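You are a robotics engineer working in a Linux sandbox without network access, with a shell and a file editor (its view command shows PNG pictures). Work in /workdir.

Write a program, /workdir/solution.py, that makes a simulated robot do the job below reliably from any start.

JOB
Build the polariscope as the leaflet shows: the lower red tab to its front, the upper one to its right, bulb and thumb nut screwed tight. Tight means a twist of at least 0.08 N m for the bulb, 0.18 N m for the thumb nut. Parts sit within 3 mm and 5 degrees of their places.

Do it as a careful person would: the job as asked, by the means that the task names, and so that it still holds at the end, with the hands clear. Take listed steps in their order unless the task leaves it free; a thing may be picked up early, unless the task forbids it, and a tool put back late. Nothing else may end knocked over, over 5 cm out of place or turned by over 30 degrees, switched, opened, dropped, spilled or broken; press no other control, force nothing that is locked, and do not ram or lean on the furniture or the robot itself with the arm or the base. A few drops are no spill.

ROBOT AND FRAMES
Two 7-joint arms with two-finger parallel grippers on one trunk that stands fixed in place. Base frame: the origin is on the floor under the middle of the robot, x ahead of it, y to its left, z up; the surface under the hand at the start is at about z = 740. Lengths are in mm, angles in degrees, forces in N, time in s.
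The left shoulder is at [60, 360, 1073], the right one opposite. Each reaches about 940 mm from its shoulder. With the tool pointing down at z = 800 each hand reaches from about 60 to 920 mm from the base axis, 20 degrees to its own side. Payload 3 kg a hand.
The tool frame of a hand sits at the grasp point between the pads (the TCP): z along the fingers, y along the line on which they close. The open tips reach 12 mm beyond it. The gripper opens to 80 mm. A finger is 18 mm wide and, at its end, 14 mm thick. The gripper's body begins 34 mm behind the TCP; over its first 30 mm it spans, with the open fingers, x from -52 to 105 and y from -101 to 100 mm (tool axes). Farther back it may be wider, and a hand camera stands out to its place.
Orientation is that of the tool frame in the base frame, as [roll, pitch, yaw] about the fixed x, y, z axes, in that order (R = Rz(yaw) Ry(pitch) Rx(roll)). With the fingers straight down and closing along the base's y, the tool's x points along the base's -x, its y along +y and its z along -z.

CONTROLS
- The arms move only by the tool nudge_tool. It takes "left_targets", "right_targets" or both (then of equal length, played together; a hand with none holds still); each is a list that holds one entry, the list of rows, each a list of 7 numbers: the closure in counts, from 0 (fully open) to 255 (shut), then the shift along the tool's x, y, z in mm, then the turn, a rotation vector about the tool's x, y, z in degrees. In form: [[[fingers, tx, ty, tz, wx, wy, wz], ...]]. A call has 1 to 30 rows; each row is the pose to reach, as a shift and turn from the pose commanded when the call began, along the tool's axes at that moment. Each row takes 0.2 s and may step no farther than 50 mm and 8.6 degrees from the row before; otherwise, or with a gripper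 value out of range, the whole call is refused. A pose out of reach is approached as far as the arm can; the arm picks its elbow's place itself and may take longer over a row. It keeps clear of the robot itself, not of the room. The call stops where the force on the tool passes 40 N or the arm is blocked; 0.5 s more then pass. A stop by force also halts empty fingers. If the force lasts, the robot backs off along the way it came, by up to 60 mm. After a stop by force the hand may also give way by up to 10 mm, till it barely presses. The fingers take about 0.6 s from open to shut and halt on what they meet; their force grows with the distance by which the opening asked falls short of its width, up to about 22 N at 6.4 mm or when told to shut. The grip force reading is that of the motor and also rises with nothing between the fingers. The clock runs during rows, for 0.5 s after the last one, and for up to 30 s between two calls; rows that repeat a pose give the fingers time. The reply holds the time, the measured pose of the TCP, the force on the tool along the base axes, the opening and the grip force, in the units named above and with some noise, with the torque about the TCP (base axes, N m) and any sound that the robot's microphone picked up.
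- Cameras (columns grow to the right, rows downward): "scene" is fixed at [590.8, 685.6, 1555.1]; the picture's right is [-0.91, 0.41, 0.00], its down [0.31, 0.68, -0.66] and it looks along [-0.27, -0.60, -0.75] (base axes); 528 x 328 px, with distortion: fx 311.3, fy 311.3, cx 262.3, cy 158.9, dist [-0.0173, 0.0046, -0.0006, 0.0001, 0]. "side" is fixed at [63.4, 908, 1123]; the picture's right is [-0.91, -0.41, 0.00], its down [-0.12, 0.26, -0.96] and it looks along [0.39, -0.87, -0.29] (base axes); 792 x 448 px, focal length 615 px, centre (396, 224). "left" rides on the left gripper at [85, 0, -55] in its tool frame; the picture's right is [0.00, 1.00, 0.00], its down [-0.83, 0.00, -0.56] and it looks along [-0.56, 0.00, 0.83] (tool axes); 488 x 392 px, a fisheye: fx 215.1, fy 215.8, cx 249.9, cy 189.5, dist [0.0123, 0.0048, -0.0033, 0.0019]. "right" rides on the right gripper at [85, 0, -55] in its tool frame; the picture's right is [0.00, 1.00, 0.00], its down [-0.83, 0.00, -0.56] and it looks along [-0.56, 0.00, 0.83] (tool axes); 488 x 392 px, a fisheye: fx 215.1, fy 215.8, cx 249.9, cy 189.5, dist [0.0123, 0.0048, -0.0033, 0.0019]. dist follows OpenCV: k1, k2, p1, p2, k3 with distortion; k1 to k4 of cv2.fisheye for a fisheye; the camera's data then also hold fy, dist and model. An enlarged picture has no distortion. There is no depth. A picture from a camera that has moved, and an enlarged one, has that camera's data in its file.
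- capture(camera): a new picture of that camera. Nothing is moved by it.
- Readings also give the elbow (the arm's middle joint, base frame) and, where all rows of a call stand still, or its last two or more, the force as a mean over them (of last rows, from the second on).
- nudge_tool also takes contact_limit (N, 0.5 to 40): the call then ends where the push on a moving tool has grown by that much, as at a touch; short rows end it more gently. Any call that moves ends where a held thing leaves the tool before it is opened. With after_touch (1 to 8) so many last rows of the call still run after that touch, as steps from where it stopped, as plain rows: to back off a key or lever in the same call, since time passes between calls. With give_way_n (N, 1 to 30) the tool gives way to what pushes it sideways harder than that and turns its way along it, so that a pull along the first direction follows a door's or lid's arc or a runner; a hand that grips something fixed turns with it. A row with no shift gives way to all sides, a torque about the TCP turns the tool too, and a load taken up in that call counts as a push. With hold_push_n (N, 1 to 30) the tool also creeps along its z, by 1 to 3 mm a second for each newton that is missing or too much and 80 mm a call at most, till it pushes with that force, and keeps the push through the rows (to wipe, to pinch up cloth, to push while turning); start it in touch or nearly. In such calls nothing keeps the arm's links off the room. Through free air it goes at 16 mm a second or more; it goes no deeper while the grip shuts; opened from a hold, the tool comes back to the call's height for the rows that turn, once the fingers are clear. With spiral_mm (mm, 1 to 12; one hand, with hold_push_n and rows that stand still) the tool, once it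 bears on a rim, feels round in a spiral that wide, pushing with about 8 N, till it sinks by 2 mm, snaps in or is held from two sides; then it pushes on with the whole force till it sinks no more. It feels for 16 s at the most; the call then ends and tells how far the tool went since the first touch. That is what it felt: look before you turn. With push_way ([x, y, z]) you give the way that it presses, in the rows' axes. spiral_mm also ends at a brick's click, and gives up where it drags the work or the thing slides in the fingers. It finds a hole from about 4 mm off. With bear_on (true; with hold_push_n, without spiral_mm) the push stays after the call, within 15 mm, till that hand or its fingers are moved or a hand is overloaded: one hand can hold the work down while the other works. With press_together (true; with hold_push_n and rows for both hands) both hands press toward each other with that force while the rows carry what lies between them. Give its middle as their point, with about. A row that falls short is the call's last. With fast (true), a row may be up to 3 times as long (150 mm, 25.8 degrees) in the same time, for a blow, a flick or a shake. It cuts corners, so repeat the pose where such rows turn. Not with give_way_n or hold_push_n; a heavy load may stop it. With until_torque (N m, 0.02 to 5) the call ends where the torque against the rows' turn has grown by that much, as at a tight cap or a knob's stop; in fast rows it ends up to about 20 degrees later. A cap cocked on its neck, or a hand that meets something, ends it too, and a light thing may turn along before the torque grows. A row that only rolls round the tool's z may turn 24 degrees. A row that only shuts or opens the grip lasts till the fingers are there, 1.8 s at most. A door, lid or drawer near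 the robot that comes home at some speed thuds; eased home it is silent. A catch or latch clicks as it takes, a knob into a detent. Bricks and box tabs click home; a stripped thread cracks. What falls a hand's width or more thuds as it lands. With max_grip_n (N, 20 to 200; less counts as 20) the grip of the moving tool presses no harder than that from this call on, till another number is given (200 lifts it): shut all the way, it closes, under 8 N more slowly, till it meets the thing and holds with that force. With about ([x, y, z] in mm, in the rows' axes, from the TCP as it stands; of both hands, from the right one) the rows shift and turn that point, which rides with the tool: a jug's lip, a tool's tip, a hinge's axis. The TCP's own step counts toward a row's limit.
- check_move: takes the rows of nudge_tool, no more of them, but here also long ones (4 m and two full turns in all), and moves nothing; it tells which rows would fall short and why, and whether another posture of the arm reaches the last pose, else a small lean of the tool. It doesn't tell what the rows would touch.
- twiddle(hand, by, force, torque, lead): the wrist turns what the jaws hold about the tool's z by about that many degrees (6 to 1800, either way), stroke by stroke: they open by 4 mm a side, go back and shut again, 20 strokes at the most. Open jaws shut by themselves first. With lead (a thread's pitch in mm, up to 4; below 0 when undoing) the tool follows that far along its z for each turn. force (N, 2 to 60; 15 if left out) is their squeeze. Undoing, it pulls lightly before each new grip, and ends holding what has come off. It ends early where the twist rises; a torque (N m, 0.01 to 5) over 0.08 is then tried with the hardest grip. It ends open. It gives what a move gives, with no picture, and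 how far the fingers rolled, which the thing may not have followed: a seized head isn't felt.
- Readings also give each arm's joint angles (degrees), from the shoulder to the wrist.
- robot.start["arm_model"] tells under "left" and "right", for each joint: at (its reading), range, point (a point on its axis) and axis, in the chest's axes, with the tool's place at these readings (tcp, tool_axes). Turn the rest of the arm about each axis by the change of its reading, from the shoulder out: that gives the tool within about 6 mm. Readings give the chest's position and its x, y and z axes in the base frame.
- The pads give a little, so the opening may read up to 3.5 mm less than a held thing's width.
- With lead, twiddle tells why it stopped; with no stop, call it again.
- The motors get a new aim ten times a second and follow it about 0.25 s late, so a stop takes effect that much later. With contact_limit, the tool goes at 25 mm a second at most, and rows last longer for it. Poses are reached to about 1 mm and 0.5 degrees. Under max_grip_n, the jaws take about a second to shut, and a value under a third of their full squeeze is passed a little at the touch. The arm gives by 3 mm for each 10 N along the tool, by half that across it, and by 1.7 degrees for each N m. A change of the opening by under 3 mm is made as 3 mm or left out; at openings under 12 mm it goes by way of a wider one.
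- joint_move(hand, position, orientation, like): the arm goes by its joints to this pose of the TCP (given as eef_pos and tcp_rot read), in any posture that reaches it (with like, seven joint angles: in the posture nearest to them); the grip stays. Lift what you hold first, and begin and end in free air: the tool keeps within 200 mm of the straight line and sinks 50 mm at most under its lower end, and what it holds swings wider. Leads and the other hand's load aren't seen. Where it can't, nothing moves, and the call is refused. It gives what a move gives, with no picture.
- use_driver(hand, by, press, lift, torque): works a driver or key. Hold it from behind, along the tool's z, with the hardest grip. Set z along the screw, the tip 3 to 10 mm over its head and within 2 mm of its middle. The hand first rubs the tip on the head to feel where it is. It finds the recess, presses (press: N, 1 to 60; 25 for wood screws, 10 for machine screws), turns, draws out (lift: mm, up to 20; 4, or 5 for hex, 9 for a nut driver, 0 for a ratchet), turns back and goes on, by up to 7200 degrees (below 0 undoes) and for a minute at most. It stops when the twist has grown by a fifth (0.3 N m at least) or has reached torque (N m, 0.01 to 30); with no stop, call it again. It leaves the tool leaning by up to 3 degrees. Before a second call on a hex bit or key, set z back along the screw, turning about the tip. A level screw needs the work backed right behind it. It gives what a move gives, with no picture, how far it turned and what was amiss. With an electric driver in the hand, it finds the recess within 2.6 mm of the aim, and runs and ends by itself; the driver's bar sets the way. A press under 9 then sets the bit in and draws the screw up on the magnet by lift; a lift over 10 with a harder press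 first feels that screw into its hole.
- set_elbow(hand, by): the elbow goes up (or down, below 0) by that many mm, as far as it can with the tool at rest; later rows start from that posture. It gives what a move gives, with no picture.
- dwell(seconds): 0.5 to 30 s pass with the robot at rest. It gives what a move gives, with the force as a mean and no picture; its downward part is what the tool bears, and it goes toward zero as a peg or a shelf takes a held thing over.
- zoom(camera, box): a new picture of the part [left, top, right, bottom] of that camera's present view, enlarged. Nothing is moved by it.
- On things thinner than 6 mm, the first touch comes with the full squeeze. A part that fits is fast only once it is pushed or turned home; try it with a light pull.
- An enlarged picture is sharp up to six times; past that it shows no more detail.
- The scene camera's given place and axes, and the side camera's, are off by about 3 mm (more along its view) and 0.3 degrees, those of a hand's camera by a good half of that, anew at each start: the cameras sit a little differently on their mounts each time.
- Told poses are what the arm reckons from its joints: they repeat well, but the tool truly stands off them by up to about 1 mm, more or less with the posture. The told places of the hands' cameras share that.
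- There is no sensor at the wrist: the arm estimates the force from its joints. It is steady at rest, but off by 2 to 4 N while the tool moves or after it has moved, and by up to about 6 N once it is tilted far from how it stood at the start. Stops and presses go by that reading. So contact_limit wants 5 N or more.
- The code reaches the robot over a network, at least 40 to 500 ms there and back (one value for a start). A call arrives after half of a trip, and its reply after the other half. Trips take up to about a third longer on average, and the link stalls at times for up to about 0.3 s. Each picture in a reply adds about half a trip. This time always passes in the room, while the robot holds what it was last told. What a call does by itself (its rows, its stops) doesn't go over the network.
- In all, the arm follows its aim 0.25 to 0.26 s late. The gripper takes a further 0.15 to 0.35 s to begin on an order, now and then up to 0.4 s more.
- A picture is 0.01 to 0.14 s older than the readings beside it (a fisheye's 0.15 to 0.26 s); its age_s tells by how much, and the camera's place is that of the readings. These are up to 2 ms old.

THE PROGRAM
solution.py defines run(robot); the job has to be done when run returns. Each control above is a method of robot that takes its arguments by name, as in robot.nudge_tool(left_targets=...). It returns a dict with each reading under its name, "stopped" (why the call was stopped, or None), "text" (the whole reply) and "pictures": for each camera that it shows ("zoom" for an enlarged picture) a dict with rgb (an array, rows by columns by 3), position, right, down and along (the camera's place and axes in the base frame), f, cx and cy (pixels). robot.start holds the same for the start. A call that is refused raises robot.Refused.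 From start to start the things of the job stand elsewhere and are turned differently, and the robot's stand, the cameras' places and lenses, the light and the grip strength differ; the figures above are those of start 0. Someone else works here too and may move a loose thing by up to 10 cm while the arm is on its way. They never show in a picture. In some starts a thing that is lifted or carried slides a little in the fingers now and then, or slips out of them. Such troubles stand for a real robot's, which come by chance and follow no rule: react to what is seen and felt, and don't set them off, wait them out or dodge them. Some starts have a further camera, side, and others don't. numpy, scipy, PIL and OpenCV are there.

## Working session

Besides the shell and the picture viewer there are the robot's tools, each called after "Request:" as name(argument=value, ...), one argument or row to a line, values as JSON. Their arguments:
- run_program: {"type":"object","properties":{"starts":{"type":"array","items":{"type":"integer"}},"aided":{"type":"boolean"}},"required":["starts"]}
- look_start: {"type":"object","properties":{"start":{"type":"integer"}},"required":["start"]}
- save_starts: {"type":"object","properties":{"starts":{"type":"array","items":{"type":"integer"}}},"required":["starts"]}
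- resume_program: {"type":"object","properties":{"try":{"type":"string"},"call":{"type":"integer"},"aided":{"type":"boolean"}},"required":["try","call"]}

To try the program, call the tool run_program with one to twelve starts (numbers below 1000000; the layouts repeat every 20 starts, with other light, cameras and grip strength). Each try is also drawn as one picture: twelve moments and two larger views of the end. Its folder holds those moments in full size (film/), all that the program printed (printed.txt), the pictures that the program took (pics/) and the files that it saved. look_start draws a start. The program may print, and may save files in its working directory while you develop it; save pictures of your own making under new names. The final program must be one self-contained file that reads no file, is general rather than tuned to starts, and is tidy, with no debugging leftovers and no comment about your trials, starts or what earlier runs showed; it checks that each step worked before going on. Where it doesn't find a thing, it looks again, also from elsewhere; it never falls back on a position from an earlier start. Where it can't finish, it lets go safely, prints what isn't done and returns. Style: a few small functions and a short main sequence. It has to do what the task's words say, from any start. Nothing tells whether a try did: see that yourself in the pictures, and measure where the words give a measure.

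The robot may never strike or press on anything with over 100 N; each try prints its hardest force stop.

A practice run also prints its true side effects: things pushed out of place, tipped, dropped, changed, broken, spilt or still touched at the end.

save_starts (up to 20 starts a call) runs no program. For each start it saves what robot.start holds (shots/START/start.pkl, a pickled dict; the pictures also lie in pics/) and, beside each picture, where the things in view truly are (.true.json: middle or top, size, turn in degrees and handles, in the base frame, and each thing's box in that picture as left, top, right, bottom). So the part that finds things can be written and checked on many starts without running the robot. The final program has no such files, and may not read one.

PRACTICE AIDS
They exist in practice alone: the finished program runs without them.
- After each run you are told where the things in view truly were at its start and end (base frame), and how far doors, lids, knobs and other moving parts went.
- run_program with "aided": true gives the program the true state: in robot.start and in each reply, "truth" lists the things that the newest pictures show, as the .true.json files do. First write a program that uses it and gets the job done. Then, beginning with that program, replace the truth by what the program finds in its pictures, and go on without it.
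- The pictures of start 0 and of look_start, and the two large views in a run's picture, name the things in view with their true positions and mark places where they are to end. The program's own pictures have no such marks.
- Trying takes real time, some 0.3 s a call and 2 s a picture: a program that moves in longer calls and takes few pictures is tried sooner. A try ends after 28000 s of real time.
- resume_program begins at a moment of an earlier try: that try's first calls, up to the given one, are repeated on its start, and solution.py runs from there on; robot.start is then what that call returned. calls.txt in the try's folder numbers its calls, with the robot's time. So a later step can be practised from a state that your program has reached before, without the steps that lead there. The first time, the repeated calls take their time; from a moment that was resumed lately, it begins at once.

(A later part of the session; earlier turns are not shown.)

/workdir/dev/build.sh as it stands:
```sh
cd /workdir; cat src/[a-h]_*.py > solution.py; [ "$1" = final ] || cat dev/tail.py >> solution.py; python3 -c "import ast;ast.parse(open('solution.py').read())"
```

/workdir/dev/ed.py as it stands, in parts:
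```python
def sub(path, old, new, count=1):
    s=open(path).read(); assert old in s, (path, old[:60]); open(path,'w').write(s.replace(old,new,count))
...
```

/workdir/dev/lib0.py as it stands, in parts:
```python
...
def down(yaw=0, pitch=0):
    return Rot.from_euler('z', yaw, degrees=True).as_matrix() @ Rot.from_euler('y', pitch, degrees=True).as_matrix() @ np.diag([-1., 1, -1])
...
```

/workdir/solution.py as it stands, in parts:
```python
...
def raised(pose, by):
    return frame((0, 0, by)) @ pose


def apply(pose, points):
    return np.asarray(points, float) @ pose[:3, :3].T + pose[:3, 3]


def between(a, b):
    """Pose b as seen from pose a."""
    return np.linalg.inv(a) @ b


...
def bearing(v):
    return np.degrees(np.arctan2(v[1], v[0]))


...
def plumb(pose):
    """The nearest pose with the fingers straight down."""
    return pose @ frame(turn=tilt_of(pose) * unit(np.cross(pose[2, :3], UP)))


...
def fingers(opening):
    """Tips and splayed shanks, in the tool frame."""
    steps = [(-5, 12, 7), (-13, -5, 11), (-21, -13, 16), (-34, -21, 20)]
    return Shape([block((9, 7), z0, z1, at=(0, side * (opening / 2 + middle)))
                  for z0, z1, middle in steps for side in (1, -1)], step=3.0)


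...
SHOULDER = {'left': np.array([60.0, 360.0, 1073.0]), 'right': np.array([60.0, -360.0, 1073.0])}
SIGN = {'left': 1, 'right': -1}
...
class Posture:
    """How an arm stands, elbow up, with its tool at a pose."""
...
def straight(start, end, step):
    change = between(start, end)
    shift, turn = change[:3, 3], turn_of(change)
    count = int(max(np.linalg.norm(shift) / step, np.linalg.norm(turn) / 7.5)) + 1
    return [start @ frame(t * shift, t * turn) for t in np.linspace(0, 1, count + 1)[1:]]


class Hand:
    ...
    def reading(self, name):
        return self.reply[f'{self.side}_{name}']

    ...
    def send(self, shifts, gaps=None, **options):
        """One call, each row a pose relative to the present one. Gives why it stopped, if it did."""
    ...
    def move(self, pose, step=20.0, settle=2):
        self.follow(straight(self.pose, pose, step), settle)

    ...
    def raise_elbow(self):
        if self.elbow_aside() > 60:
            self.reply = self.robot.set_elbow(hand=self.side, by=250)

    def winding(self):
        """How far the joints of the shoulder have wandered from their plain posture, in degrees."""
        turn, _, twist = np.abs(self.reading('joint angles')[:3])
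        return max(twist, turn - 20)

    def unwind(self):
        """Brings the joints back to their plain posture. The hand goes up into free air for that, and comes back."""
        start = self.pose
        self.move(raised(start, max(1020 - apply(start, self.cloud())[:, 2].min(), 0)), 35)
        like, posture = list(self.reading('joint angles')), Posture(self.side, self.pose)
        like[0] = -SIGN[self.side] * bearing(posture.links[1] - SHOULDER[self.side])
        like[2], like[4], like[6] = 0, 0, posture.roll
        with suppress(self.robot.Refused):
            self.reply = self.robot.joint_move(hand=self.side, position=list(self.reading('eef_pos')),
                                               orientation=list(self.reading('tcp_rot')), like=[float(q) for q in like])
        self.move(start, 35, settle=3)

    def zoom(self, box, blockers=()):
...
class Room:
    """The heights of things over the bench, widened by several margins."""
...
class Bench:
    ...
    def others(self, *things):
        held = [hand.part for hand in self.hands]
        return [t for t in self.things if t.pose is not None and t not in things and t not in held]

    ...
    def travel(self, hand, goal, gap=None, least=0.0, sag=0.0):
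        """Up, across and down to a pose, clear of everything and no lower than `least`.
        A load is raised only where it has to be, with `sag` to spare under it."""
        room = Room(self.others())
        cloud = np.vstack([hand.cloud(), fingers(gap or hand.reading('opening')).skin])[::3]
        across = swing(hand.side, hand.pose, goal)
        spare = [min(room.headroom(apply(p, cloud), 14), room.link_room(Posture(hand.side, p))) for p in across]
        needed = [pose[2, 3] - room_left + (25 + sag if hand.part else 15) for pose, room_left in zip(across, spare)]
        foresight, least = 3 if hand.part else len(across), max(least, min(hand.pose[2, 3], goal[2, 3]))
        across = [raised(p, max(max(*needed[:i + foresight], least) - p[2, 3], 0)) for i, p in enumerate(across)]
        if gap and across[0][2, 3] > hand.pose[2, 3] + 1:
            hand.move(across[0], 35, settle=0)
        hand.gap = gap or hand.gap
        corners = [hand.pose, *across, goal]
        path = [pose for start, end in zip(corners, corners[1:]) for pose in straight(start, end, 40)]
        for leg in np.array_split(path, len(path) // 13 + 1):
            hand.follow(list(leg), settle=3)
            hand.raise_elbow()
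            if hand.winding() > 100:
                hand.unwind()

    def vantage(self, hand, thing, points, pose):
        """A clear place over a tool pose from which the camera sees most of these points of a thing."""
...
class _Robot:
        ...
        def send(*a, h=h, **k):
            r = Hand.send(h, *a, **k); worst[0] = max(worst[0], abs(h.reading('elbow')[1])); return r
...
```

```bash
cd /workdir; tail -n 24 solution.py | sed -n '/^def _run(robot)/,$p' > /tmp/harness_elbow.py; sed -n '/^def _run(robot)/,$p' solution.py > /tmp/harness_elbow.py; cat dev/ed.py; cd dev; python3 - <<'EOF'
from ed import *
sub(D, '''        """Brings the joints back to their plain posture. The hand goes up into free air for that, and comes back."""
        start = self.pose
        self.move(raised(start, max(1020 - apply(start, self.cloud())[:, 2].min(), 0)), 35)
        like, posture = list(self.reading('joint angles')), Posture(self.side, self.pose)
        like[0] = -SIGN[self.side] * bearing(posture.links[1] - SHOULDER[self.side])
        like[2], like[4], like[6] = 0, 0, posture.roll
        with suppress(self.robot.Refused):
            self.reply = self.robot.joint_move(hand=self.side, position=list(self.reading('eef_pos')),
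                                               orientation=list(self.reading('tcp_rot')), like=[float(q) for q in like])
        self.move(start, 35, settle=3)
''', '''        """Brings the joints back to their plain posture, with the hand up in free air and its fingers down."""
        start = self.pose
        high = raised(start, max(1020 - apply(start, self.cloud())[:, 2].min(), 0))
        self.send([between(start, pose) for pose in straight(start, high, 35)])
        goal = plumb(high)
        like, posture = np.array(self.reading('joint angles'), float), Posture(self.side, goal)
        like[::2] = -SIGN[self.side] * bearing(posture.links[1] - SHOULDER[self.side]), 0, 0, posture.roll
        angles = Rotation.from_matrix(goal[:3, :3]).as_euler('xyz', degrees=True)
        with suppress(self.robot.Refused):
            self.reply = self.robot.joint_move(hand=self.side, position=goal[:3, 3].tolist(),
                                               orientation=angles.tolist(), like=like.tolist())
''')
sub(E, '''            hand.raise_elbow()
            if hand.winding() > 100:
                hand.unwind()
''', '''            hand.raise_elbow()
''')
sub(E, '''        room = Room(self.others())
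        cloud = np.vstack([hand.cloud(), fingers(''', '''        if hand.winding() > 100:
            hand.unwind()
        room = Room(self.others())
        cloud = np.vstack([hand.cloud(), fingers(''')
EOF
cd ..; sh dev/build.sh; cat /tmp/harness_elbow.py >> solution.py; tail -n 3 solution.py
```

```text
def sub(path, old, new, count=1):
    s=open(path).read(); assert old in s, (path, old[:60]); open(path,'w').write(s.replace(old,new,count))
def subre(path, start, end, new):
    s=open(path).read(); i=s.index(start); j=s.index(end,i+1) if end else len(s); open(path,'w').write(s[:i]+new+s[j:])
A,B,C,D,E,F=['/workdir/src/'+n+'.py' for n in 'a_geom b_shapes c_vision d_hand e_bench f_job'.split()]
            except Trouble as e: out.append(str(e))
            worst[0] = 0; persist(bench, finish); out.append('p%d' % worst[0])
        print(tilt, 'tw %d' % Posture(giver.side, offer).twist, out)
```

Request:
run_program(
  starts=[123],
)

```text
start 123: the program ran to its end; ended at 190 s after 65 calls; force stops 0; side effects: none; picture: runs/056_start123/film.png
truly, at the start (base frame, mm): lamp housing middle [712.0, 78.0, 771.0], turned -90.0 degrees; diffuser ring middle [686.0, 216.0, 749.0], turned -24.0 degrees; polarising filter middle [644.0, -10.0, 749.0], turned 173.0 degrees; stage ring middle [443.0, 200.0, 746.0], turned 118.0 degrees; conoscope rod middle [596.0, -425.0, 779.0], turned -74.0 degrees; square column middle [560.0, -305.0, 833.0], turned -74.0 degrees; filter arm middle [342.0, 196.0, 753.0], turned -160.0 degrees; polarising filter middle [539.0, 30.0, 749.0], turned -58.0 degrees; magnifier ring middle [397.0, -419.0, 746.0], turned 168.0 degrees; bulb middle [579.0, -368.0, 772.0], turned -74.0 degrees; thumb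 nut middle [458.0, -492.0, 748.0], turned -70.0 degrees; parts rack middle [579.0, -368.0, 750.0], turned -74.0 degrees; polariscope base middle [520.0, -130.0, 775.0], turned -90.0 degrees; leaflet middle [799.0, -219.0, 873.0], turned -89.0 degrees
truly, at the end (base frame, mm): lamp housing middle [712.0, 78.0, 771.0], turned -90.0 degrees; diffuser ring middle [686.0, 216.0, 749.0], turned -24.0 degrees; polarising filter middle [644.0, -10.0, 749.0], turned 173.0 degrees; stage ring middle [443.0, 200.0, 746.0], turned 118.0 degrees; conoscope rod middle [596.0, -425.0, 779.0], turned -74.0 degrees; square column middle [560.0, -305.0, 833.0], turned -74.0 degrees; filter arm middle [342.0, 196.0, 753.0], turned -160.0 degrees; polarising filter middle [539.0, 30.0, 749.0], turned -58.0 degrees; magnifier ring middle [397.0, -419.0, 746.0], turned 168.0 degrees; bulb middle [579.0, -368.0, 772.0], turned -74.0 degrees; thumb nut middle [458.0, -492.0, 748.0], turned -70.0 degrees; parts rack middle [579.0, -368.0, 750.0], turned -74.0 degrees; polariscope base middle [520.0, -130.0, 775.0], turned -90.0 degrees
True [-12.6, -22.2, 7.8, 143.7, 1.0, 78.0, -6.0]
finish: the right arm did not get there (out of reach)
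-15 tw 125 ['the right arm did not get there (out of reach)', 'p400', 409, [-34, 124, 59, -63], 'p461', 337, [13, 126, 66, -57], 'p353']
15 tw 92 [331, [14, 93, 87, -49], 'p340', 334, [21, 92, 87, -49], 'p343']
30 tw 80 [329, [10, 80, 98, -48], 'p352', 334, [17, 79, 96, -47], 'p333']
```

```bash
cd /workdir; sh dev/build.sh; tail -n 3 solution.py; grep -n "^_SLID\|^_RANDOM_DROPS\|^_DROP" solution.py; cp -r src /tmp/src_057
```

```text
        ok = _lower(bench, hand, place, entry); print('%s %.1f %s %d calls;' % (hand.part.name, d, ok, _R['n'] - n), end=' ')
        return ok
    return _lower(bench, hand, place, entry)
1646:_DROP = {}
1647:_RANDOM_DROPS = 0
1655:_SLID = 0
```

Request:
run_program(
  starts=[154,155,158,159,160,148,142,143,144,145],
)

```text
start 154: the program ran to its end; ended at 862 s after 368 calls; force stops 0; side effects: none; picture: runs/057_start154/film.png
truly, at the start (base frame, mm): lamp housing middle [590.0, 262.0, 771.0], turned -131.0 degrees; diffuser ring middle [492.0, 271.0, 749.0], turned 50.0 degrees; polarising filter middle [391.0, -18.0, 749.0], turned 176.0 degrees; stage ring middle [619.0, 162.0, 746.0], turned -161.0 degrees; conoscope rod middle [632.0, -352.0, 779.0], turned -92.0 degrees; square column middle [637.0, -227.0, 833.0], turned -92.0 degrees; filter arm middle [601.0, 45.0, 753.0], turned -95.0 degrees; polarising filter middle [673.0, -462.0, 749.0], turned -13.0 degrees; magnifier ring middle [486.0, -226.0, 746.0], turned -151.0 degrees; bulb middle [648.0, -183.0, 753.0], turned 89.0 degrees; thumb nut middle [557.0, -423.0, 748.0], turned -121.0 degrees; parts rack middle [634.0, -292.0, 750.0], turned -92.0 degrees; leaflet middle [810.0, -41.0, 873.0], turned -94.0 degrees; polariscope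 base middle [570.0, -80.0, 775.0], turned -90.0 degrees; sample bag middle [892.0, 315.0, 750.0], turned -96.0 degrees
truly, at the end (base frame, mm): lamp housing middle [545.0, -80.0, 805.0], turned -161.0 degrees; diffuser ring middle [545.0, -80.0, 839.0], turned 19.0 degrees; polarising filter middle [538.0, -80.0, 852.0], turned -88.0 degrees; stage ring middle [545.0, -79.0, 861.0], turned 170.0 degrees; conoscope rod middle [507.0, -123.0, 807.0], turned -75.0 degrees; square column middle [614.0, -80.0, 861.0], turned -90.0 degrees; filter arm middle [571.0, -80.0, 928.0], turned -90.0 degrees; polarising filter middle [544.0, -86.0, 936.0], turned -1.0 degrees; magnifier ring middle [544.0, -80.0, 945.0], turned -151.0 degrees; bulb middle [545.0, -80.0, 801.0], turned -51.0 degrees; thumb nut middle [613.0, -80.0, 950.0], turned 92.0 degrees; parts rack middle [635.0, -293.0, 750.0], turned -92.0 degrees
lamp housing: the lamp housing is not where it was

start 155: the program ran to its end; ended at 705 s after 308 calls; force stops 0; side effects: none; picture: runs/057_start155/film.png
truly, at the start (base frame, mm): lamp housing middle [516.0, 166.0, 771.0], turned -20.0 degrees; diffuser ring middle [525.0, 273.0, 749.0], turned 29.0 degrees; polarising filter middle [322.0, 75.0, 749.0], turned -24.0 degrees; stage ring middle [326.0, 234.0, 746.0], turned 162.0 degrees; conoscope rod middle [514.0, -271.0, 779.0], turned -95.0 degrees; square column middle [525.0, -147.0, 833.0], turned -95.0 degrees; filter arm middle [400.0, 395.0, 753.0], turned -173.0 degrees; polarising filter middle [300.0, -319.0, 749.0], turned 179.0 degrees; magnifier ring middle [546.0, -409.0, 746.0], turned 127.0 degrees; bulb middle [451.0, -88.0, 753.0], turned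 105.0 degrees; thumb nut middle [295.0, -93.0, 748.0], turned -136.0 degrees; parts rack middle [520.0, -211.0, 750.0], turned -95.0 degrees; leaflet middle [721.0, 68.0, 873.0], turned -86.0 degrees; polariscope base middle [470.0, 20.0, 775.0], turned -90.0 degrees; sample bag middle [792.0, 415.0, 750.0], turned -96.0 degrees; wipe box middle [810.0, -500.0, 770.0], turned -94.0 degrees
truly, at the end (base frame, mm): lamp housing middle [444.0, 20.0, 805.0], turned -35.0 degrees; diffuser ring middle [444.0, 20.0, 839.0], turned -1.0 degrees; polarising filter middle [444.0, 13.0, 936.0], turned -1.0 degrees; stage ring middle [445.0, 20.0, 860.0], turned 146.0 degrees; conoscope rod middle [407.0, -24.0, 807.0], turned -75.0 degrees; square column middle [513.0, 20.0, 861.0], turned -90.0 degrees; filter arm middle [470.0, 19.0, 928.0], turned -90.0 degrees; polarising filter middle [438.0, 20.0, 851.0], turned -90.0 degrees; magnifier ring middle [444.0, 19.0, 945.0], turned 172.0 degrees; bulb middle [444.0, 20.0, 801.0], turned -38.0 degrees; thumb nut middle [512.0, 20.0, 950.0], turned 92.0 degrees; parts rack middle [520.0, -211.0, 750.0], turned -95.0 degrees

start 158: the program ran to its end; ended at 696 s after 306 calls; force stops 0; side effects: none; picture: runs/057_start158/film.png
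truly, at the start (base frame, mm): lamp housing middle [558.0, 142.0, 771.0], turned -166.0 degrees; diffuser ring middle [359.0, -52.0, 749.0], turned 68.0 degrees; polarising filter middle [367.0, 103.0, 749.0], turned -92.0 degrees; stage ring middle [458.0, 285.0, 746.0], turned 150.0 degrees; conoscope rod middle [550.0, -260.0, 779.0], turned -90.0 degrees; square column middle [550.0, -135.0, 833.0], turned -90.0 degrees; filter arm middle [435.0, 427.0, 753.0], turned -7.0 degrees; polarising filter middle [673.0, -334.0, 749.0], turned -77.0 degrees; magnifier ring middle [442.0, -135.0, 746.0], turned -89.0 degrees; bulb middle [651.0, 1.0, 753.0], turned -96.0 degrees; thumb nut middle [381.0, -173.0, 748.0], turned -83.0 degrees; parts rack middle [550.0, -200.0, 750.0], turned -90.0 degrees; polariscope base middle [520.0, 20.0, 775.0], turned -90.0 degrees; leaflet middle [804.0, 2.0, 873.0], turned -94.0 degrees; sample bag middle [842.0, 415.0, 750.0], turned -96.0 degrees; sample bag middle [850.0, 540.0, 750.0], turned -83.0 degrees
truly, at the end (base frame, mm): lamp housing middle [494.0, 20.0, 805.0], turned -150.0 degrees; diffuser ring middle [495.0, 20.0, 839.0], turned 68.0 degrees; polarising filter middle [488.0, 20.0, 851.0], turned -91.0 degrees; stage ring middle [494.0, 20.0, 860.0], turned 120.0 degrees; conoscope rod middle [457.0, -23.0, 807.0], turned -75.0 degrees; square column middle [564.0, 20.0, 861.0], turned -90.0 degrees; filter arm middle [520.0, 20.0, 928.0], turned -90.0 degrees; polarising filter middle [494.0, 13.0, 936.0], turned 0.0 degrees; magnifier ring middle [494.0, 20.0, 945.0], turned -73.0 degrees; bulb middle [495.0, 20.0, 801.0], turned -32.0 degrees; thumb nut middle [563.0, 20.0, 950.0], turned 88.0 degrees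; parts rack middle [550.0, -200.0, 750.0], turned -90.0 degrees

start 159: the program ran to its end; ended at 780 s after 337 calls; force stops 0; side effects: none; picture: runs/057_start159/film.png
truly, at the start (base frame, mm): lamp housing middle [626.0, 205.0, 771.0], turned 173.0 degrees; diffuser ring middle [615.0, 323.0, 749.0], turned 6.0 degrees; polarising filter middle [470.0, -71.0, 749.0], turned 89.0 degrees; stage ring middle [435.0, 206.0, 746.0], turned -69.0 degrees; conoscope rod middle [586.0, -227.0, 779.0], turned -91.0 degrees; square column middle [589.0, -102.0, 833.0], turned -91.0 degrees; filter arm middle [654.0, 470.0, 753.0], turned 11.0 degrees; polarising filter middle [396.0, 82.0, 749.0], turned 179.0 degrees; magnifier ring middle [423.0, -218.0, 746.0], turned -89.0 degrees; bulb middle [661.0, -105.0, 753.0], turned -23.0 degrees; thumb nut middle [519.0, -201.0, 748.0], turned -132.0 degrees; leaflet middle [811.0, 58.0, 873.0], turned -90.0 degrees; polariscope base middle [570.0, 70.0, 775.0], turned -90.0 degrees; parts rack middle [588.0, -167.0, 750.0], turned -91.0 degrees; wipe box middle [910.0, -450.0, 770.0], turned -94.0 degrees
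truly, at the end (base frame, mm): lamp housing middle [544.0, 70.0, 805.0], turned -171.0 degrees; diffuser ring middle [544.0, 70.0, 839.0], turned -23.0 degrees; polarising filter middle [544.0, 63.0, 936.0], turned 0.0 degrees; stage ring middle [545.0, 70.0, 860.0], turned -68.0 degrees; conoscope rod middle [507.0, 27.0, 807.0], turned -75.0 degrees; square column middle [614.0, 70.0, 861.0], turned -90.0 degrees; filter arm middle [571.0, 69.0, 928.0], turned -90.0 degrees; polarising filter middle [538.0, 70.0, 851.0], turned -90.0 degrees; magnifier ring middle [544.0, 69.0, 945.0], turned -59.0 degrees; bulb middle [545.0, 70.0, 801.0], turned -34.0 degrees; thumb nut middle [613.0, 69.0, 950.0], turned 89.0 degrees; parts rack middle [588.0, -166.0, 750.0], turned -91.0 degrees

start 160: the program ran to its end; ended at 711 s after 317 calls; force stops 0; side effects: none; picture: runs/057_start160/film.png
truly, at the start (base frame, mm): lamp housing middle [310.0, 74.0, 771.0], turned 14.0 degrees; diffuser ring middle [471.0, 254.0, 749.0], turned 77.0 degrees; polarising filter middle [549.0, 109.0, 749.0], turned 47.0 degrees; stage ring middle [358.0, 214.0, 746.0], turned -137.0 degrees; conoscope rod middle [516.0, -331.0, 779.0], turned -80.0 degrees; square column middle [495.0, -208.0, 833.0], turned -80.0 degrees; filter arm middle [459.0, 405.0, 753.0], turned -2.0 degrees; polarising filter middle [283.0, -36.0, 749.0], turned -179.0 degrees; magnifier ring middle [328.0, -325.0, 746.0], turned 165.0 degrees; bulb middle [399.0, -134.0, 753.0], turned 98.0 degrees; thumb nut middle [272.0, -220.0, 748.0], turned 24.0 degrees; parts rack middle [506.0, -272.0, 750.0], turned -80.0 degrees; polariscope base middle [470.0, -30.0, 775.0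], turned -90.0 degrees; leaflet middle [735.0, 9.0, 873.0], turned -89.0 degrees; sample bag middle [792.0, 365.0, 750.0], turned -96.0 degrees
truly, at the end (base frame, mm): lamp housing middle [445.0, -31.0, 805.0], turned 0.0 degrees; diffuser ring middle [445.0, -30.0, 839.0], turned 46.0 degrees; polarising filter middle [438.0, -30.0, 851.0], turned -91.0 degrees; stage ring middle [445.0, -30.0, 860.0], turned -151.0 degrees; conoscope rod middle [408.0, -73.0, 807.0], turned 15.0 degrees; square column middle [514.0, -30.0, 861.0], turned -90.0 degrees; filter arm middle [471.0, -30.0, 928.0], turned -90.0 degrees; polarising filter middle [443.0, -36.0, 936.0], turned -1.0 degrees; magnifier ring middle [443.0, -30.0, 945.0], turned -149.0 degrees; bulb middle [445.0, -30.0, 801.0], turned 5.0 degrees; thumb nut middle [513.0, -30.0, 950.0], turned -133.0 degrees; parts rack middle [506.0, -272.0, 750.0], turned -80.0 degrees

start 148: the program ran to its end; ended at 774 s after 307 calls; force stops 0; side effects: none; picture: runs/057_start148/film.png
truly, at the start (base frame, mm): lamp housing middle [614.0, 248.0, 771.0], turned -109.0 degrees; diffuser ring middle [371.0, 107.0, 749.0], turned 4.0 degrees; polarising filter middle [518.0, 202.0, 749.0], turned 9.0 degrees; stage ring middle [641.0, 139.0, 746.0], turned 91.0 degrees; conoscope rod middle [600.0, -275.0, 779.0], turned -90.0 degrees; square column middle [600.0, -150.0, 833.0], turned -90.0 degrees; filter arm middle [404.0, 313.0, 753.0], turned -104.0 degrees; polarising filter middle [607.0, -392.0, 749.0], turned 162.0 degrees; magnifier ring middle [406.0, -360.0, 746.0], turned 151.0 degrees; bulb middle [519.0, -123.0, 753.0], turned -137.0 degrees; thumb nut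 middle [485.0, -240.0, 748.0], turned 78.0 degrees; parts rack middle [600.0, -215.0, 750.0], turned -90.0 degrees; polariscope base middle [570.0, 20.0, 775.0], turned -90.0 degrees; leaflet middle [817.0, 9.0, 873.0], turned -83.0 degrees; sample bag middle [892.0, 415.0, 750.0], turned -96.0 degrees
truly, at the end (base frame, mm): lamp housing middle [544.0, 20.0, 805.0], turned -124.0 degrees; diffuser ring middle [544.0, 20.0, 839.0], turned 20.0 degrees; polarising filter middle [538.0, 20.0, 851.0], turned -90.0 degrees; stage ring middle [544.0, 20.0, 860.0], turned 31.0 degrees; conoscope rod middle [508.0, -24.0, 807.0], turned -75.0 degrees; square column middle [614.0, 20.0, 861.0], turned -90.0 degrees; filter arm middle [571.0, 20.0, 928.0], turned -90.0 degrees; polarising filter middle [543.0, 14.0, 936.0], turned 0.0 degrees; magnifier ring middle [543.0, 20.0, 945.0], turned -164.0 degrees; bulb middle [545.0, 20.0, 801.0], turned -53.0 degrees; thumb nut middle [613.0, 20.0, 950.0], turned -101.0 degrees; parts rack middle [600.0, -215.0, 750.0], turned -90.0 degrees

start 142: the program ran to its end; ended at 770 s after 311 calls; force stops 0; side effects: none; picture: runs/057_start142/film.png
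truly, at the start (base frame, mm): lamp housing middle [653.0, 8.0, 771.0], turned -174.0 degrees; diffuser ring middle [435.0, 276.0, 749.0], turned 65.0 degrees; polarising filter middle [594.0, 299.0, 749.0], turned 65.0 degrees; stage ring middle [613.0, 126.0, 746.0], turned 96.0 degrees; conoscope rod middle [624.0, -289.0, 779.0], turned -87.0 degrees; square column middle [617.0, -164.0, 833.0], turned -87.0 degrees; filter arm middle [620.0, 403.0, 753.0], turned -78.0 degrees; polarising filter middle [363.0, 109.0, 749.0], turned -82.0 degrees; magnifier ring middle [352.0, -27.0, 746.0], turned 84.0 degrees; bulb middle [452.0, -143.0, 753.0], turned -101.0 degrees; thumb nut middle [549.0, -268.0, 748.0], turned -155.0 degrees; polariscope base middle [520.0, -30.0, 775.0], turned -90.0 degrees; parts rack middle [620.0, -229.0, 750.0], turned -87.0 degrees; leaflet middle [811.0, -63.0, 873.0], turned -93.0 degrees
truly, at the end (base frame, mm): lamp housing middle [494.0, -30.0, 805.0], turned -174.0 degrees; diffuser ring middle [493.0, -30.0, 839.0], turned 36.0 degrees; polarising filter middle [493.0, -36.0, 936.0], turned -1.0 degrees; stage ring middle [494.0, -29.0, 861.0], turned 81.0 degrees; conoscope rod middle [457.0, -74.0, 807.0], turned -75.0 degrees; square column middle [563.0, -30.0, 861.0], turned -90.0 degrees; filter arm middle [520.0, -30.0, 928.0], turned -90.0 degrees; polarising filter middle [487.0, -30.0, 852.0], turned -90.0 degrees; magnifier ring middle [493.0, -30.0, 945.0], turned 68.0 degrees; bulb middle [494.0, -30.0, 801.0], turned -50.0 degrees; thumb nut middle [562.0, -30.0, 950.0], turned 31.0 degrees; parts rack middle [620.0, -229.0, 750.0], turned -87.0 degrees

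start 143: the program ran to its end; ended at 731 s after 285 calls; force stops 0; side effects: none; picture: runs/057_start143/film.png
truly, at the start (base frame, mm): lamp housing middle [712.0, 78.0, 771.0], turned -90.0 degrees; diffuser ring middle [686.0, 216.0, 749.0], turned -24.0 degrees; polarising filter middle [644.0, -10.0, 749.0], turned 173.0 degrees; stage ring middle [443.0, 200.0, 746.0], turned 118.0 degrees; conoscope rod middle [596.0, -425.0, 779.0], turned -74.0 degrees; square column middle [560.0, -305.0, 833.0], turned -74.0 degrees; filter arm middle [342.0, 196.0, 753.0], turned -160.0 degrees; polarising filter middle [539.0, 30.0, 749.0], turned -58.0 degrees; magnifier ring middle [397.0, -419.0, 746.0], turned 168.0 degrees; bulb middle [579.0, -368.0, 772.0], turned -74.0 degrees; thumb nut middle [458.0, -492.0, 748.0], turned -70.0 degrees; polariscope base middle [520.0, -130.0, 775.0], turned -90.0 degrees; parts rack middle [579.0, -368.0, 750.0], turned -74.0 degrees; leaflet middle [799.0, -219.0, 873.0], turned -89.0 degrees
truly, at the end (base frame, mm): lamp housing middle [494.0, -130.0, 805.0], turned -104.0 degrees; diffuser ring middle [494.0, -131.0, 839.0], turned -54.0 degrees; polarising filter middle [494.0, -136.0, 936.0], turned 0.0 degrees; stage ring middle [494.0, -129.0, 860.0], turned 88.0 degrees; conoscope rod middle [458.0, -174.0, 807.0], turned 15.0 degrees; square column middle [564.0, -130.0, 861.0], turned -90.0 degrees; filter arm middle [521.0, -130.0, 928.0], turned -90.0 degrees; polarising filter middle [488.0, -130.0, 851.0], turned -90.0 degrees; magnifier ring middle [495.0, -130.0, 946.0], turned -147.0 degrees; bulb middle [495.0, -130.0, 801.0], turned -11.0 degrees; thumb nut middle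 [563.0, -130.0, 950.0], turned 146.0 degrees; parts rack middle [579.0, -368.0, 750.0], turned -74.0 degrees; polariscope base middle [520.0, -130.0, 775.0], turned -90.0 degrees

start 144: the program ran to its end; ended at 665 s after 281 calls; force stops 0; side effects: none; picture: runs/057_start144/film.png
truly, at the start (base frame, mm): lamp housing middle [476.0, -46.0, 771.0], turned 176.0 degrees; diffuser ring middle [418.0, 226.0, 749.0], turned -155.0 degrees; polarising filter middle [508.0, 70.0, 749.0], turned 87.0 degrees; stage ring middle [610.0, 89.0, 746.0], turned -4.0 degrees; conoscope rod middle [646.0, -332.0, 779.0], turned -73.0 degrees; square column middle [609.0, -212.0, 833.0], turned -73.0 degrees; filter arm middle [629.0, 235.0, 753.0], turned -47.0 degrees; polarising filter middle [479.0, -134.0, 749.0], turned -86.0 degrees; magnifier ring middle [678.0, -474.0, 746.0], turned -129.0 degrees; bulb middle [628.0, -274.0, 772.0], turned -73.0 degrees; thumb nut middle [573.0, -500.0, 748.0], turned -2.0 degrees; parts rack middle [628.0, -274.0, 750.0], turned -73.0 degrees; polariscope base middle [620.0, -80.0, 775.0], turned -90.0 degrees; leaflet middle [857.0, -99.0, 873.0], turned -81.0 degrees
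truly, at the end (base frame, mm): lamp housing middle [594.0, -81.0, 805.0], turned 176.0 degrees; diffuser ring middle [594.0, -81.0, 839.0], turned 175.0 degrees; polarising filter middle [594.0, -87.0, 936.0], turned 1.0 degrees; stage ring middle [594.0, -81.0, 861.0], turned -19.0 degrees; conoscope rod middle [557.0, -123.0, 807.0], turned 15.0 degrees; square column middle [664.0, -80.0, 861.0], turned -90.0 degrees; filter arm middle [620.0, -80.0, 928.0], turned -90.0 degrees; polarising filter middle [588.0, -81.0, 852.0], turned -89.0 degrees; magnifier ring middle [594.0, -81.0, 945.0], turned -84.0 degrees; bulb middle [594.0, -80.0, 801.0], turned -9.0 degrees; thumb nut middle [662.0, -80.0, 950.0], turned -145.0 degrees; parts rack middle [628.0, -274.0, 750.0], turned -73.0 degrees

start 145: the program ran to its end; ended at 215 s after 54 calls; force stops 0; side effects: none; picture: runs/057_start145/film.png
truly, at the start (base frame, mm): lamp housing middle [713.0, 253.0, 771.0], turned 137.0 degrees; diffuser ring middle [485.0, 263.0, 749.0], turned 115.0 degrees; polarising filter middle [540.0, 146.0, 749.0], turned 166.0 degrees; stage ring middle [405.0, 46.0, 746.0], turned -72.0 degrees; conoscope rod middle [615.0, -324.0, 779.0], turned -82.0 degrees; square column middle [597.0, -201.0, 833.0], turned -82.0 degrees; filter arm middle [625.0, 428.0, 753.0], turned 119.0 degrees; polarising filter middle [367.0, -137.0, 749.0], turned -114.0 degrees; magnifier ring middle [425.0, -389.0, 746.0], turned -61.0 degrees; bulb middle [637.0, -126.0, 753.0], turned 25.0 degrees; thumb nut middle [422.0, -294.0, 748.0], turned 14.0 degrees; parts rack middle [606.0, -265.0, 750.0], turned -82.0 degrees; polariscope base middle [570.0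, -30.0, 775.0], turned -90.0 degrees; leaflet middle [844.0, -113.0, 873.0], turned -91.0 degrees
truly, at the end (base frame, mm): lamp housing middle [713.0, 253.0, 771.0], turned 137.0 degrees; diffuser ring middle [485.0, 263.0, 749.0], turned 115.0 degrees; polarising filter middle [540.0, 146.0, 749.0], turned 166.0 degrees; stage ring middle [405.0, 46.0, 746.0], turned -72.0 degrees; conoscope rod middle [614.0, -324.0, 779.0], turned -82.0 degrees; square column middle [597.0, -201.0, 833.0], turned -82.0 degrees; filter arm middle [625.0, 428.0, 753.0], turned 119.0 degrees; polarising filter middle [367.0, -137.0, 749.0], turned -114.0 degrees; magnifier ring middle [425.0, -389.0, 746.0], turned -61.0 degrees; bulb middle [557.0, -116.0, 753.0], turned -128.0 degrees; thumb nut middle [422.0, -294.0, 748.0], turned 14.0 degrees; parts rack middle [606.0, -265.0, 750.0], turned -82.0 degrees
bulb: the bulb is not where it was
bulb: no hand has room to take the bulb
bulb: no hand has room to take the bulb
bulb: no hand has room to take the bulb
bulb: no hand has room to take the bulb
bulb: no hand has room to take the bulb
bulb: no hand has room to take the bulb
bulb: no hand has room to take the bulb
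bulb: no hand has room to take the bulb
Not done: bulb, lamp housing, diffuser, lower filter, stage, rod, column, filter arm, thumb nut, upper filter, magnifier
```

View /workdir/runs/057_start145/film.png

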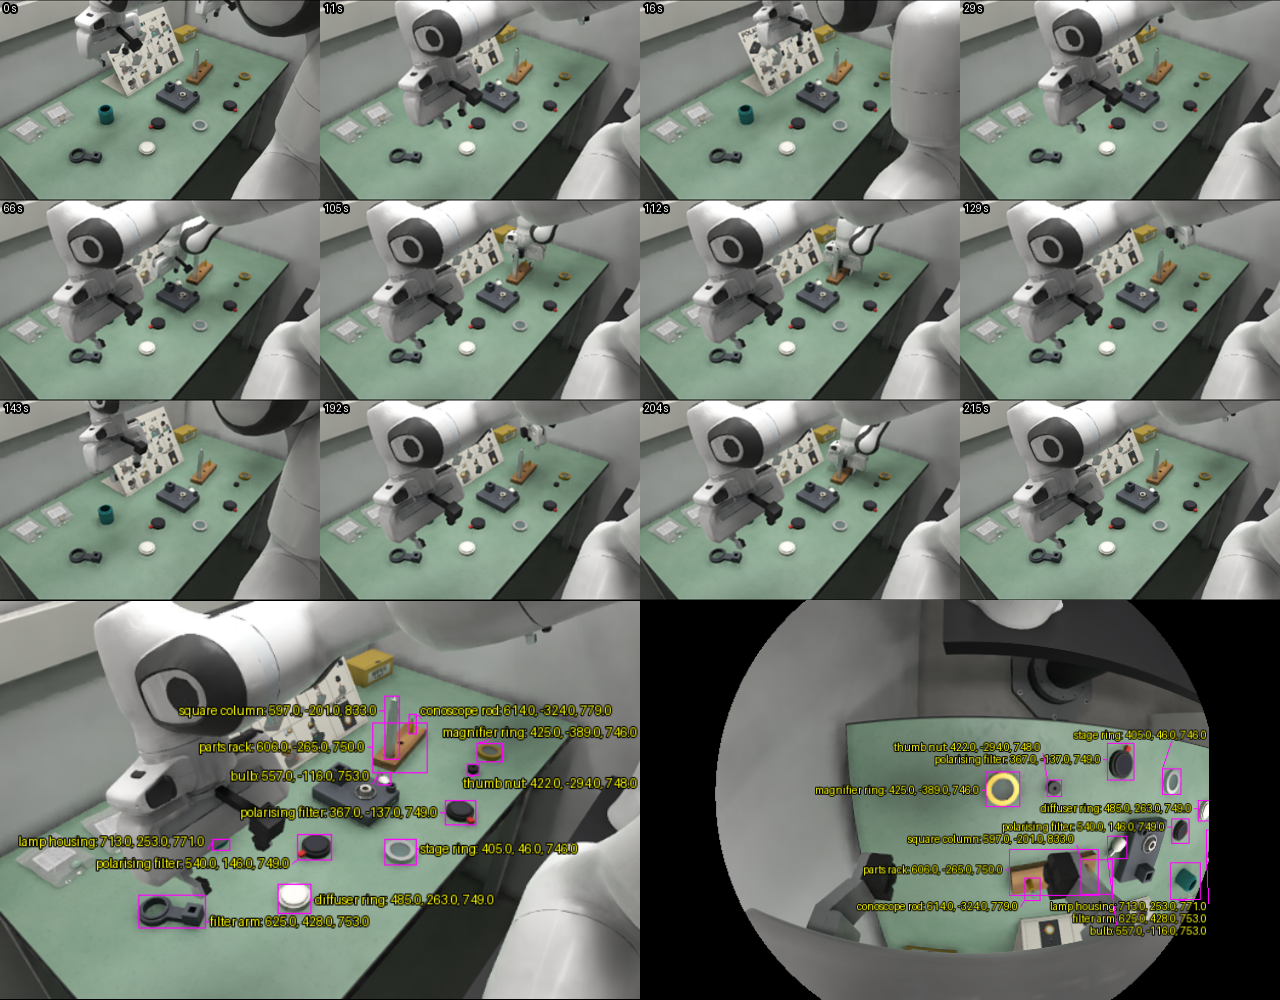

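```bash
cd /workdir; python3 dev/show.py t 057_start145 | tail -50; ls runs/057_start145/pics runs/057_start145/film
```

```text
runs/057_start145
  f0 #3 pads s0.95 d[-0.4 -1.5  3.1] r[0. 0. 0.] 
  f1 #6 pads s0.98 d[0.1 2.  2.3] r[ 0. -0. -0.] 
  f2 #19 BASE s0.86 d[ 1.  -0.1 -0.1] r[-0.   0.   0.3] 
#19 t66 install bulb
  f3 #23 RACK s0.80 d[ 0.8  0.5 -0.2] r[-0.1 -0.  -0.1] 
#28 t117 set_aside bulb
  f4 #31 BULB s0.06 d[-1.4  2.7  0.1] r[ 3.8 -0.  -0. ] 
  TROUBLE the bulb is not where it was
#44 t158 install bulb
#44 t158 set_aside bulb
  TROUBLE no hand has room to take the bulb
#44 t158 install bulb
#44 t158 set_aside bulb
  TROUBLE no hand has room to take the bulb
#44 t158 install bulb
#44 t158 set_aside bulb
  TROUBLE no hand has room to take the bulb
#44 t158 install bulb
#44 t158 set_aside bulb
  TROUBLE no hand has room to take the bulb
#44 t158 install bulb
#44 t158 set_aside bulb
  TROUBLE no hand has room to take the bulb
#44 t158 install bulb
#44 t158 set_aside bulb
  TROUBLE no hand has room to take the bulb
#44 t158 install bulb
#44 t158 set_aside bulb
  TROUBLE no hand has room to take the bulb
#44 t158 install bulb
#44 t158 set_aside bulb
  TROUBLE no hand has room to take the bulb
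  f5 #47 RACK s0.78 d[ 1.3  0.3 -0.3] r[-0.1 -0.   0.1] 
runs/057_start145/film:
00_0s.png
01_11s.png
02_16s.png
03_29s.png
04_66s.png
05_105s.png
06_112s.png
07_129s.png
08_143s.png
09_192s.png
10_204s.png
11_215s.png

runs/057_start145/pics:
000_left.json
000_left.png
000_right.json
000_right.png
000_scene.json
000_scene.png
000_side.json
000_side.png
004_zoom.json
004_zoom.png
008_zoom.json
008_zoom.png
011_zoom.json
011_zoom.png
013_zoom.json
013_zoom.png
017_zoom.json
017_zoom.png
020_zoom.json
020_zoom.png
026_zoom.json
026_zoom.png
032_zoom.json
032_zoom.png
042_zoom.json
042_zoom.png
049_zoom.json
049_zoom.png
051_zoom.json
051_zoom.png
057_zoom.json
057_zoom.png
059_zoom.json
059_zoom.png
063_zoom.json
063_zoom.png
```

```bash
cd /workdir; cat src/b_shapes.py
```

```text
# ---------------------------------------------------------------- shapes

def circle(radius, z, at=(0, 0), count=16):
    a = np.linspace(0, 2 * np.pi, count, endpoint=False)
    return np.c_[at[0] + radius * np.cos(a), at[1] + radius * np.sin(a), np.full(count, z)]


def line(a, b, count=8):
    return np.linspace(a, b, 2 * count + 1)[1::2]


def lattice(*axes):
    return np.stack(np.meshgrid(*axes, indexing='ij'), -1).reshape(-1, len(axes))


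def straight_edge(a, b):
    """Points along an edge, each with the edge's direction."""
    way = np.subtract(b, a, dtype=float)
    points = line(a + 0.08 * way, b - 0.08 * way, int(np.clip(np.linalg.norm(way) / 1.5, 3, 20)))
    return np.c_[points, np.tile(unit(way), (len(points), 1))]


class Solid:
    """A round or square upright body. `half` is its half width at the foot and `taper` how much
    less that is at the top. `shows` names the edges that a picture can be matched with, and `lines`
    and `under` are the half widths of further outlines on its top and on its foot."""

    def __init__(self, half, z0, z1, at=(0, 0), taper=0.0, lines=(), under=(), square=False, shows='foot sides top'):
        self.half, self.at = np.ones(2) * half, np.array(at, float)
        self.z0, self.z1, self.taper = z0, z1, taper
        self.lines, self.under, self.square, self.shows = lines, under, square, shows

    def contains(self, points, margin=-0.25):
        z = points[..., 2]
        half = self.half - (self.taper * (z - self.z0) / (self.z1 - self.z0))[..., None] + margin
        off = np.abs(points[..., :2] - self.at)
        within = (off < half).all(-1) if self.square else np.hypot(off[..., 0], off[..., 1]) < half[..., 0]
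        return within & (z > self.z0 - margin) & (z < self.z1 + margin)

    def corners(self, half, z):
        return np.c_[self.at + np.array([(1, 1), (-1, 1), (-1, -1), (1, -1)]) * half, np.full(4, z)]

    def outline(self, half, z):
        if self.square:
            corners = self.corners(half, z)
            return np.vstack([straight_edge(corners[i - 1], corners[i]) for i in range(4)])
        points = circle(np.max(half), z, self.at, int(24 + 2 * np.max(half)))
        return np.c_[points, unit(np.cross(UP, points - [*self.at, z]))]

    def edges(self, eye):
        """The edges that could show from `eye`, the two sides of a round body among them."""
        top = self.half - self.taper
        if self.square:
            sides = zip(self.corners(self.half, self.z0), self.corners(top, self.z1))
        else:
            to_eye = eye[:2] - self.at
            radius = self.half[0] - self.taper * (eye[2] - self.z0) / (self.z1 - self.z0)
            swing = np.arccos(np.clip(radius / (np.linalg.norm(to_eye) + 1e-9), -1, 1))
            ways = [np.array([np.cos(a), np.sin(a)]) for a in np.radians(bearing(to_eye)) + np.array([swing, -swing])]
            sides = [(np.r_[self.at + self.half * w, self.z0], np.r_[self.at + top * w, self.z1]) for w in ways]
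        found = [straight_edge(a, b) for a, b in sides if 'sides' in self.shows]
        found += [self.outline(self.half, self.z0)] * ('foot' in self.shows)
        found += [self.outline(top, self.z1)] * ('top' in self.shows)
        found += [self.outline(half, self.z0) for half in self.under]
        return found + [self.outline(half, self.z1) for half in self.lines]

    def skin(self, step):
        """Points that cover the surface."""
        found = []
        heights = np.linspace(self.z0, self.z1, int((self.z1 - self.z0) / step) + 2)
        for z in heights:
            half = self.half - self.taper * (z - self.z0) / (self.z1 - self.z0)
            flat = lattice(*[np.linspace(-h, h, int(2 * h / step) + 2) for h in half])
            reach = (np.abs(flat) / half).max(1, keepdims=True)
            if not self.square:
                flat = unit(flat) * reach * half
            if self.z0 < z < self.z1:
                flat = flat[reach[:, 0] > 0.999]
            found.append(np.c_[flat + self.at, np.full(len(flat), z)])
        return np.vstack(found)


def block(half, z0, z1, **more):
    return Solid(half, z0, z1, square=True, **more)


class Ball(Solid):
    def __init__(self, radius, z):
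        super().__init__(radius, z - radius, z + radius)
        self.centre = z * UP

    def contains(self, points, margin=-0.25):
        return np.linalg.norm(points - self.centre, axis=-1) < self.half[0] + margin

    def edges(self, eye):
        towards = unit(eye - self.centre)
        across = unit(np.cross(towards, UP))
        spokes = circle(1, 0, count=40)[:, :2] @ [across, np.cross(towards, across)]
        return [np.c_[self.centre + self.half[0] * spokes, np.cross(towards, spokes)]]


class Shape:
    """Solids, and marks: points by the colour that they show from above. The shape looks the
    same every `period` degrees about its axis; 0 stands for a round one."""

    def __init__(self, solids, period=0, step=2.0, **marks):
        self.solids, self.period = solids, period
        self.marks = {colour: np.vstack(points) for colour, points in marks.items()}
        self.skin = np.vstack([solid.skin(step) for solid in solids])
        self.lie = np.eye(4)                                           # its pose over a spot of the table
        self.flip = frame(self.skin[:, 2].max() * UP, (180, 0, 0))     # the same, upside down

    def lying(self, middle, height, roll=0.0, **marks):
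        """The shape on its side, with the point `middle` `height` over the spot."""
        shape = Shape(self.solids, 360, **marks)
        shape.lie = frame(height * UP, (0, 90, 0)) @ upright(yaw=roll) @ frame(np.negative(middle))
        return shape

    def edges(self, eye):
        return np.vstack([edge for solid in self.solids for edge in solid.edges(eye)])

    def contains(self, points):
        return np.any([solid.contains(points) for solid in self.solids], 0)


def ring(height=12.0, at=(0, 0)):
    """A ring with the spigot that centres the next one."""
    return [Solid(29, 0, height, at, under=[26]), Solid(24.4, height, height + 4.3, at),
            Solid(24.4, height + 4.3, height + 5.5, at, taper=1.2, lines=[20], shows='top')]


def border(half, z, count=5):
    corners = block(half, z, z + 1).corners(half, z)
    return np.vstack([line(corners[i - 1], corners[i], count) for i in range(4)])


def beside(*spots):
    """Points to both sides of a lying thing, each given by its distance from the axis and its place along it."""
    return [(0, side, z) for y, z in spots for side in {y, -y}]


LAMP_AXIS, ROD_HOLDER, COLUMN_SOCKET = (-25, 0), (-62, -43), (45, 0)
FLAT_RING = [Solid(29, 0, 12, lines=[20], under=[26])]

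BASE = Shape([block((78, 58), 0, 34, shows=''),
              Solid(24.4, 34, 38.3, LAMP_AXIS),
              Solid(24.4, 38.3, 39.5, LAMP_AXIS, taper=1.15, lines=[19.85], shows='top'),
              Solid(12.1, 39.5, 48, LAMP_AXIS, lines=[8.6]), Solid(10.5, 34, 50, ROD_HOLDER, lines=[7.5]),
              block(16, 34, 70, at=COLUMN_SOCKET, lines=[10.4])], 360,
             dark=[border((70, 50), 30), circle(16, 36, LAMP_AXIS, 6)], table=[border((92, 72), 17)],
             pale=[circle(21.5, 39.5, LAMP_AXIS, 10), circle(10.3, 48, LAMP_AXIS, 8)])
RACK = Shape([block((30, 95), 0, 21)], 180,
             wood=[border((24, 89), 20, 6)], table=[border((40, 105), 10, 6)])
BULB = Shape([Solid(5.5, 0, 2, taper=-1.5, shows='foot'), Solid(7, 2, 18, shows='sides'),
              Solid(7, 18, 26, taper=-6, shows='sides'), Solid(13, 26, 44, shows='sides'),
              Solid(13, 44, 50, taper=3, shows='sides top'), Solid(10, 50, 52, taper=6, shows='')],
             white=[circle(8, 32, count=4), circle(8, 46, count=4), line((0, 0, 24), (0, 0, 48), 4)])
HOUSING = Shape(ring(56), teal=[circle(26, 56), circle(22, 61)], table=[circle(37, 58)])
DIFFUSER = Shape(ring(), pale=[circle(25, 12), circle(12, 17, count=12)], table=[circle(37, 8)])
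FILTER = Shape(ring() + [block((6.5, 6), 2, 10, at=(35.5, 0))], 360,
               dark=[circle(25, 12)], red=[circle(2.5, 10, (36, 0), 8)], table=[circle(37, 8)[2:-1]])
STAGE = Shape(FLAT_RING, pale=[circle(24.5, 12)], glass=[circle(14, 10, count=12)], table=[circle(36, 6)])
MAGNIFIER = Shape(FLAT_RING, yellow=[circle(24.5, 12)], table=[circle(36, 6)])
ROD = Shape([Solid(6, 0, 46), Solid(2.5, 46, 52, shows=''), Ball(7, 59)],
            yellow=[line((0, 0, 18), (0, 0, 42))])
COLUMN = Shape([block(9, 0, 142), block(6, 142, 166), block(6, 166, 167, taper=1, shows='top'),
                Solid(3, 167, 172.5, shows='sides'),
                Solid(3, 172.5, 174, taper=1, shows='top')], 90,
               grey=[border(7.5, 142, 1), border(4.5, 167, 1)])
ARM = Shape([block(14, 0, 26, lines=[6.25]), block((14.5, 12), 1, 11, at=(-28.5, 0))] + ring(at=(-70, 0)), 360,
            dark=[circle(24.5, 12, (-70, 0), 12), border(9, 22, 2), line((-15, 0, 12), (-42, 0, 12), 4)],
            table=[circle(6, 8, (-70, 0), 6), circle(37, 8, (-70, 0))[2:-1], circle(28, 13, count=8)[[0, 1, 2, 6, 7]],
                   [(-30, 21, 6), (-30, -21, 6)]])
NUT = Shape([Solid(9, 0, 4, under=[4], shows='foot'), Solid(12.95, 4, 15.5, shows='foot sides'),
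             Solid(12.95, 15.5, 16, taper=0.8, lines=[3.3], shows='top')],
            dark=[circle(8, 12, count=8)], table=[circle(21, 8, count=12)])
LEAFLET = Shape([block((2, 212), 7 * k, 7 * k + 7, at=(4 * k - 95, 0), shows='') for k in range(39)], 360, 4.0,
                pale=[line((-92, -205, 8), (-92, 205, 8), 14), line((-92, 205, 8), (-50, 205, 82), 5),
                      line((-92, -205, 8), (-50, -205, 82), 5)],
                table=[line((-108, -205, 0), (-108, 205, 0), 10), line((-100, 222, 0), (-85, 222, 0), 4),
                       line((-100, -222, 0), (-85, -222, 0), 4)])
LYING = {
    BULB: BULB.lying(37 * UP, 13, white=[BULB.marks['white']], grey=[line((0, 0, 2), (0, 0, 20), 5)],
                     table=beside((11, -2), (14, 6), (14, 14), (19, 28), (19, 40), (17, 52), (0, 60), (0, -7))),
    HOUSING: HOUSING.lying(28 * UP, 29, teal=beside(*lattice([0, 12, 24], [4, 28, 52])),
                           table=beside((36, 4), (36, 28), (36, 52), (0, -12), (18, -10), (18, 70), (0, 72))),
    ROD: ROD.lying(30 * UP, 6.5, yellow=[line((0, 0, 2), (0, 0, 44))],
                   table=beside((13, 8), (13, 24), (13, 40), (0, -7), (8, 49), (0, 74))),
    COLUMN: COLUMN.lying(80 * UP, 9, grey=beside(*lattice([4], range(5, 142, 15)), (0, 150), (0, 162)),
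                         table=beside(*lattice([17], range(10, 142, 30)), (12, 152), (12, 165), (0, -10), (0, 183)))}
ON_EDGE = {
    ARM: [ARM.lying((-70, 0, 6), 29, roll, dark=ARM.marks['dark'],
                    table=lattice([-108, 24], [0], [6]).tolist() + lattice([-30, 0], [0], [-22, 46]).tolist())
          for roll in (79.6, -79.6)],
    NUT: [NUT.lying(10 * UP, 13, dark=[circle(8, 10, count=8)], table=beside((20, 10), (8, -10), (8, 27)))],
    **{shape: [like.lying(6 * UP, 29, **{colour: [circle(25, 6)[4:13]]}, table=beside((36, 6), (24, -14), (24, 30)))]
       for shape, like, colour in [(DIFFUSER, DIFFUSER, 'pale'), (FILTER, DIFFUSER, 'dark'),
                                   (STAGE, STAGE, 'pale'), (MAGNIFIER, STAGE, 'yellow')]}}
RINGS = (HOUSING, DIFFUSER, FILTER, STAGE, MAGNIFIER)
RACK_HOLES = {BULB: [0], ROD: [-60, 60], COLUMN: [65, -65]}
PLAINEST_FIRST = [BASE, LEAFLET, RACK, HOUSING, MAGNIFIER, STAGE, FILTER, ARM, DIFFUSER, NUT, COLUMN, BULB, ROD]


class Pads:
    """The outlines of the black finger pads, in the tool frame."""

    def __init__(self, opening):
        corners = [((9, 1, 10), (9, 9, 10)), ((9, 9.3, -5), (9, 9.3, 10)),
                   ((-9, 1, -4.67), (-9, 8, -4.67)), ((9, 8.1, -5), (-9, 8.28, -4.67))]
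        ends = [(np.array(pair) + (0, opening / 2, 0)) * (1, side, 1) for pair in corners for side in (1, -1)]
        self.outlines = np.vstack([straight_edge(*pair) for pair in ends])
        self.skin = self.outlines[:, :3]

    def edges(self, eye):
        return self.outlines

    def contains(self, points):
        return np.zeros(points.shape[:-1], bool)


def fingers(opening):
    """Tips and splayed shanks, in the tool frame."""
    steps = [(-5, 12, 7), (-13, -5, 11), (-21, -13, 16), (-34, -21, 20)]
    return Shape([block((9, 7), z0, z1, at=(0, side * (opening / 2 + middle)))
                  for z0, z1, middle in steps for side in (1, -1)], step=3.0)


PALM = Shape([block((24, 102), -50, -31), block((27, 102), -70, -50), block((32, 102), -100, -70),
              block((13, 20), -80, -39, at=(-41, 0)), block((21, 17), -84, -37, at=(92, 0)),
              block((22, 8), -100, -60, at=(52, 0)), Solid(47, -100, -92), block((47, 100), -145, -97)], step=6.0)
```

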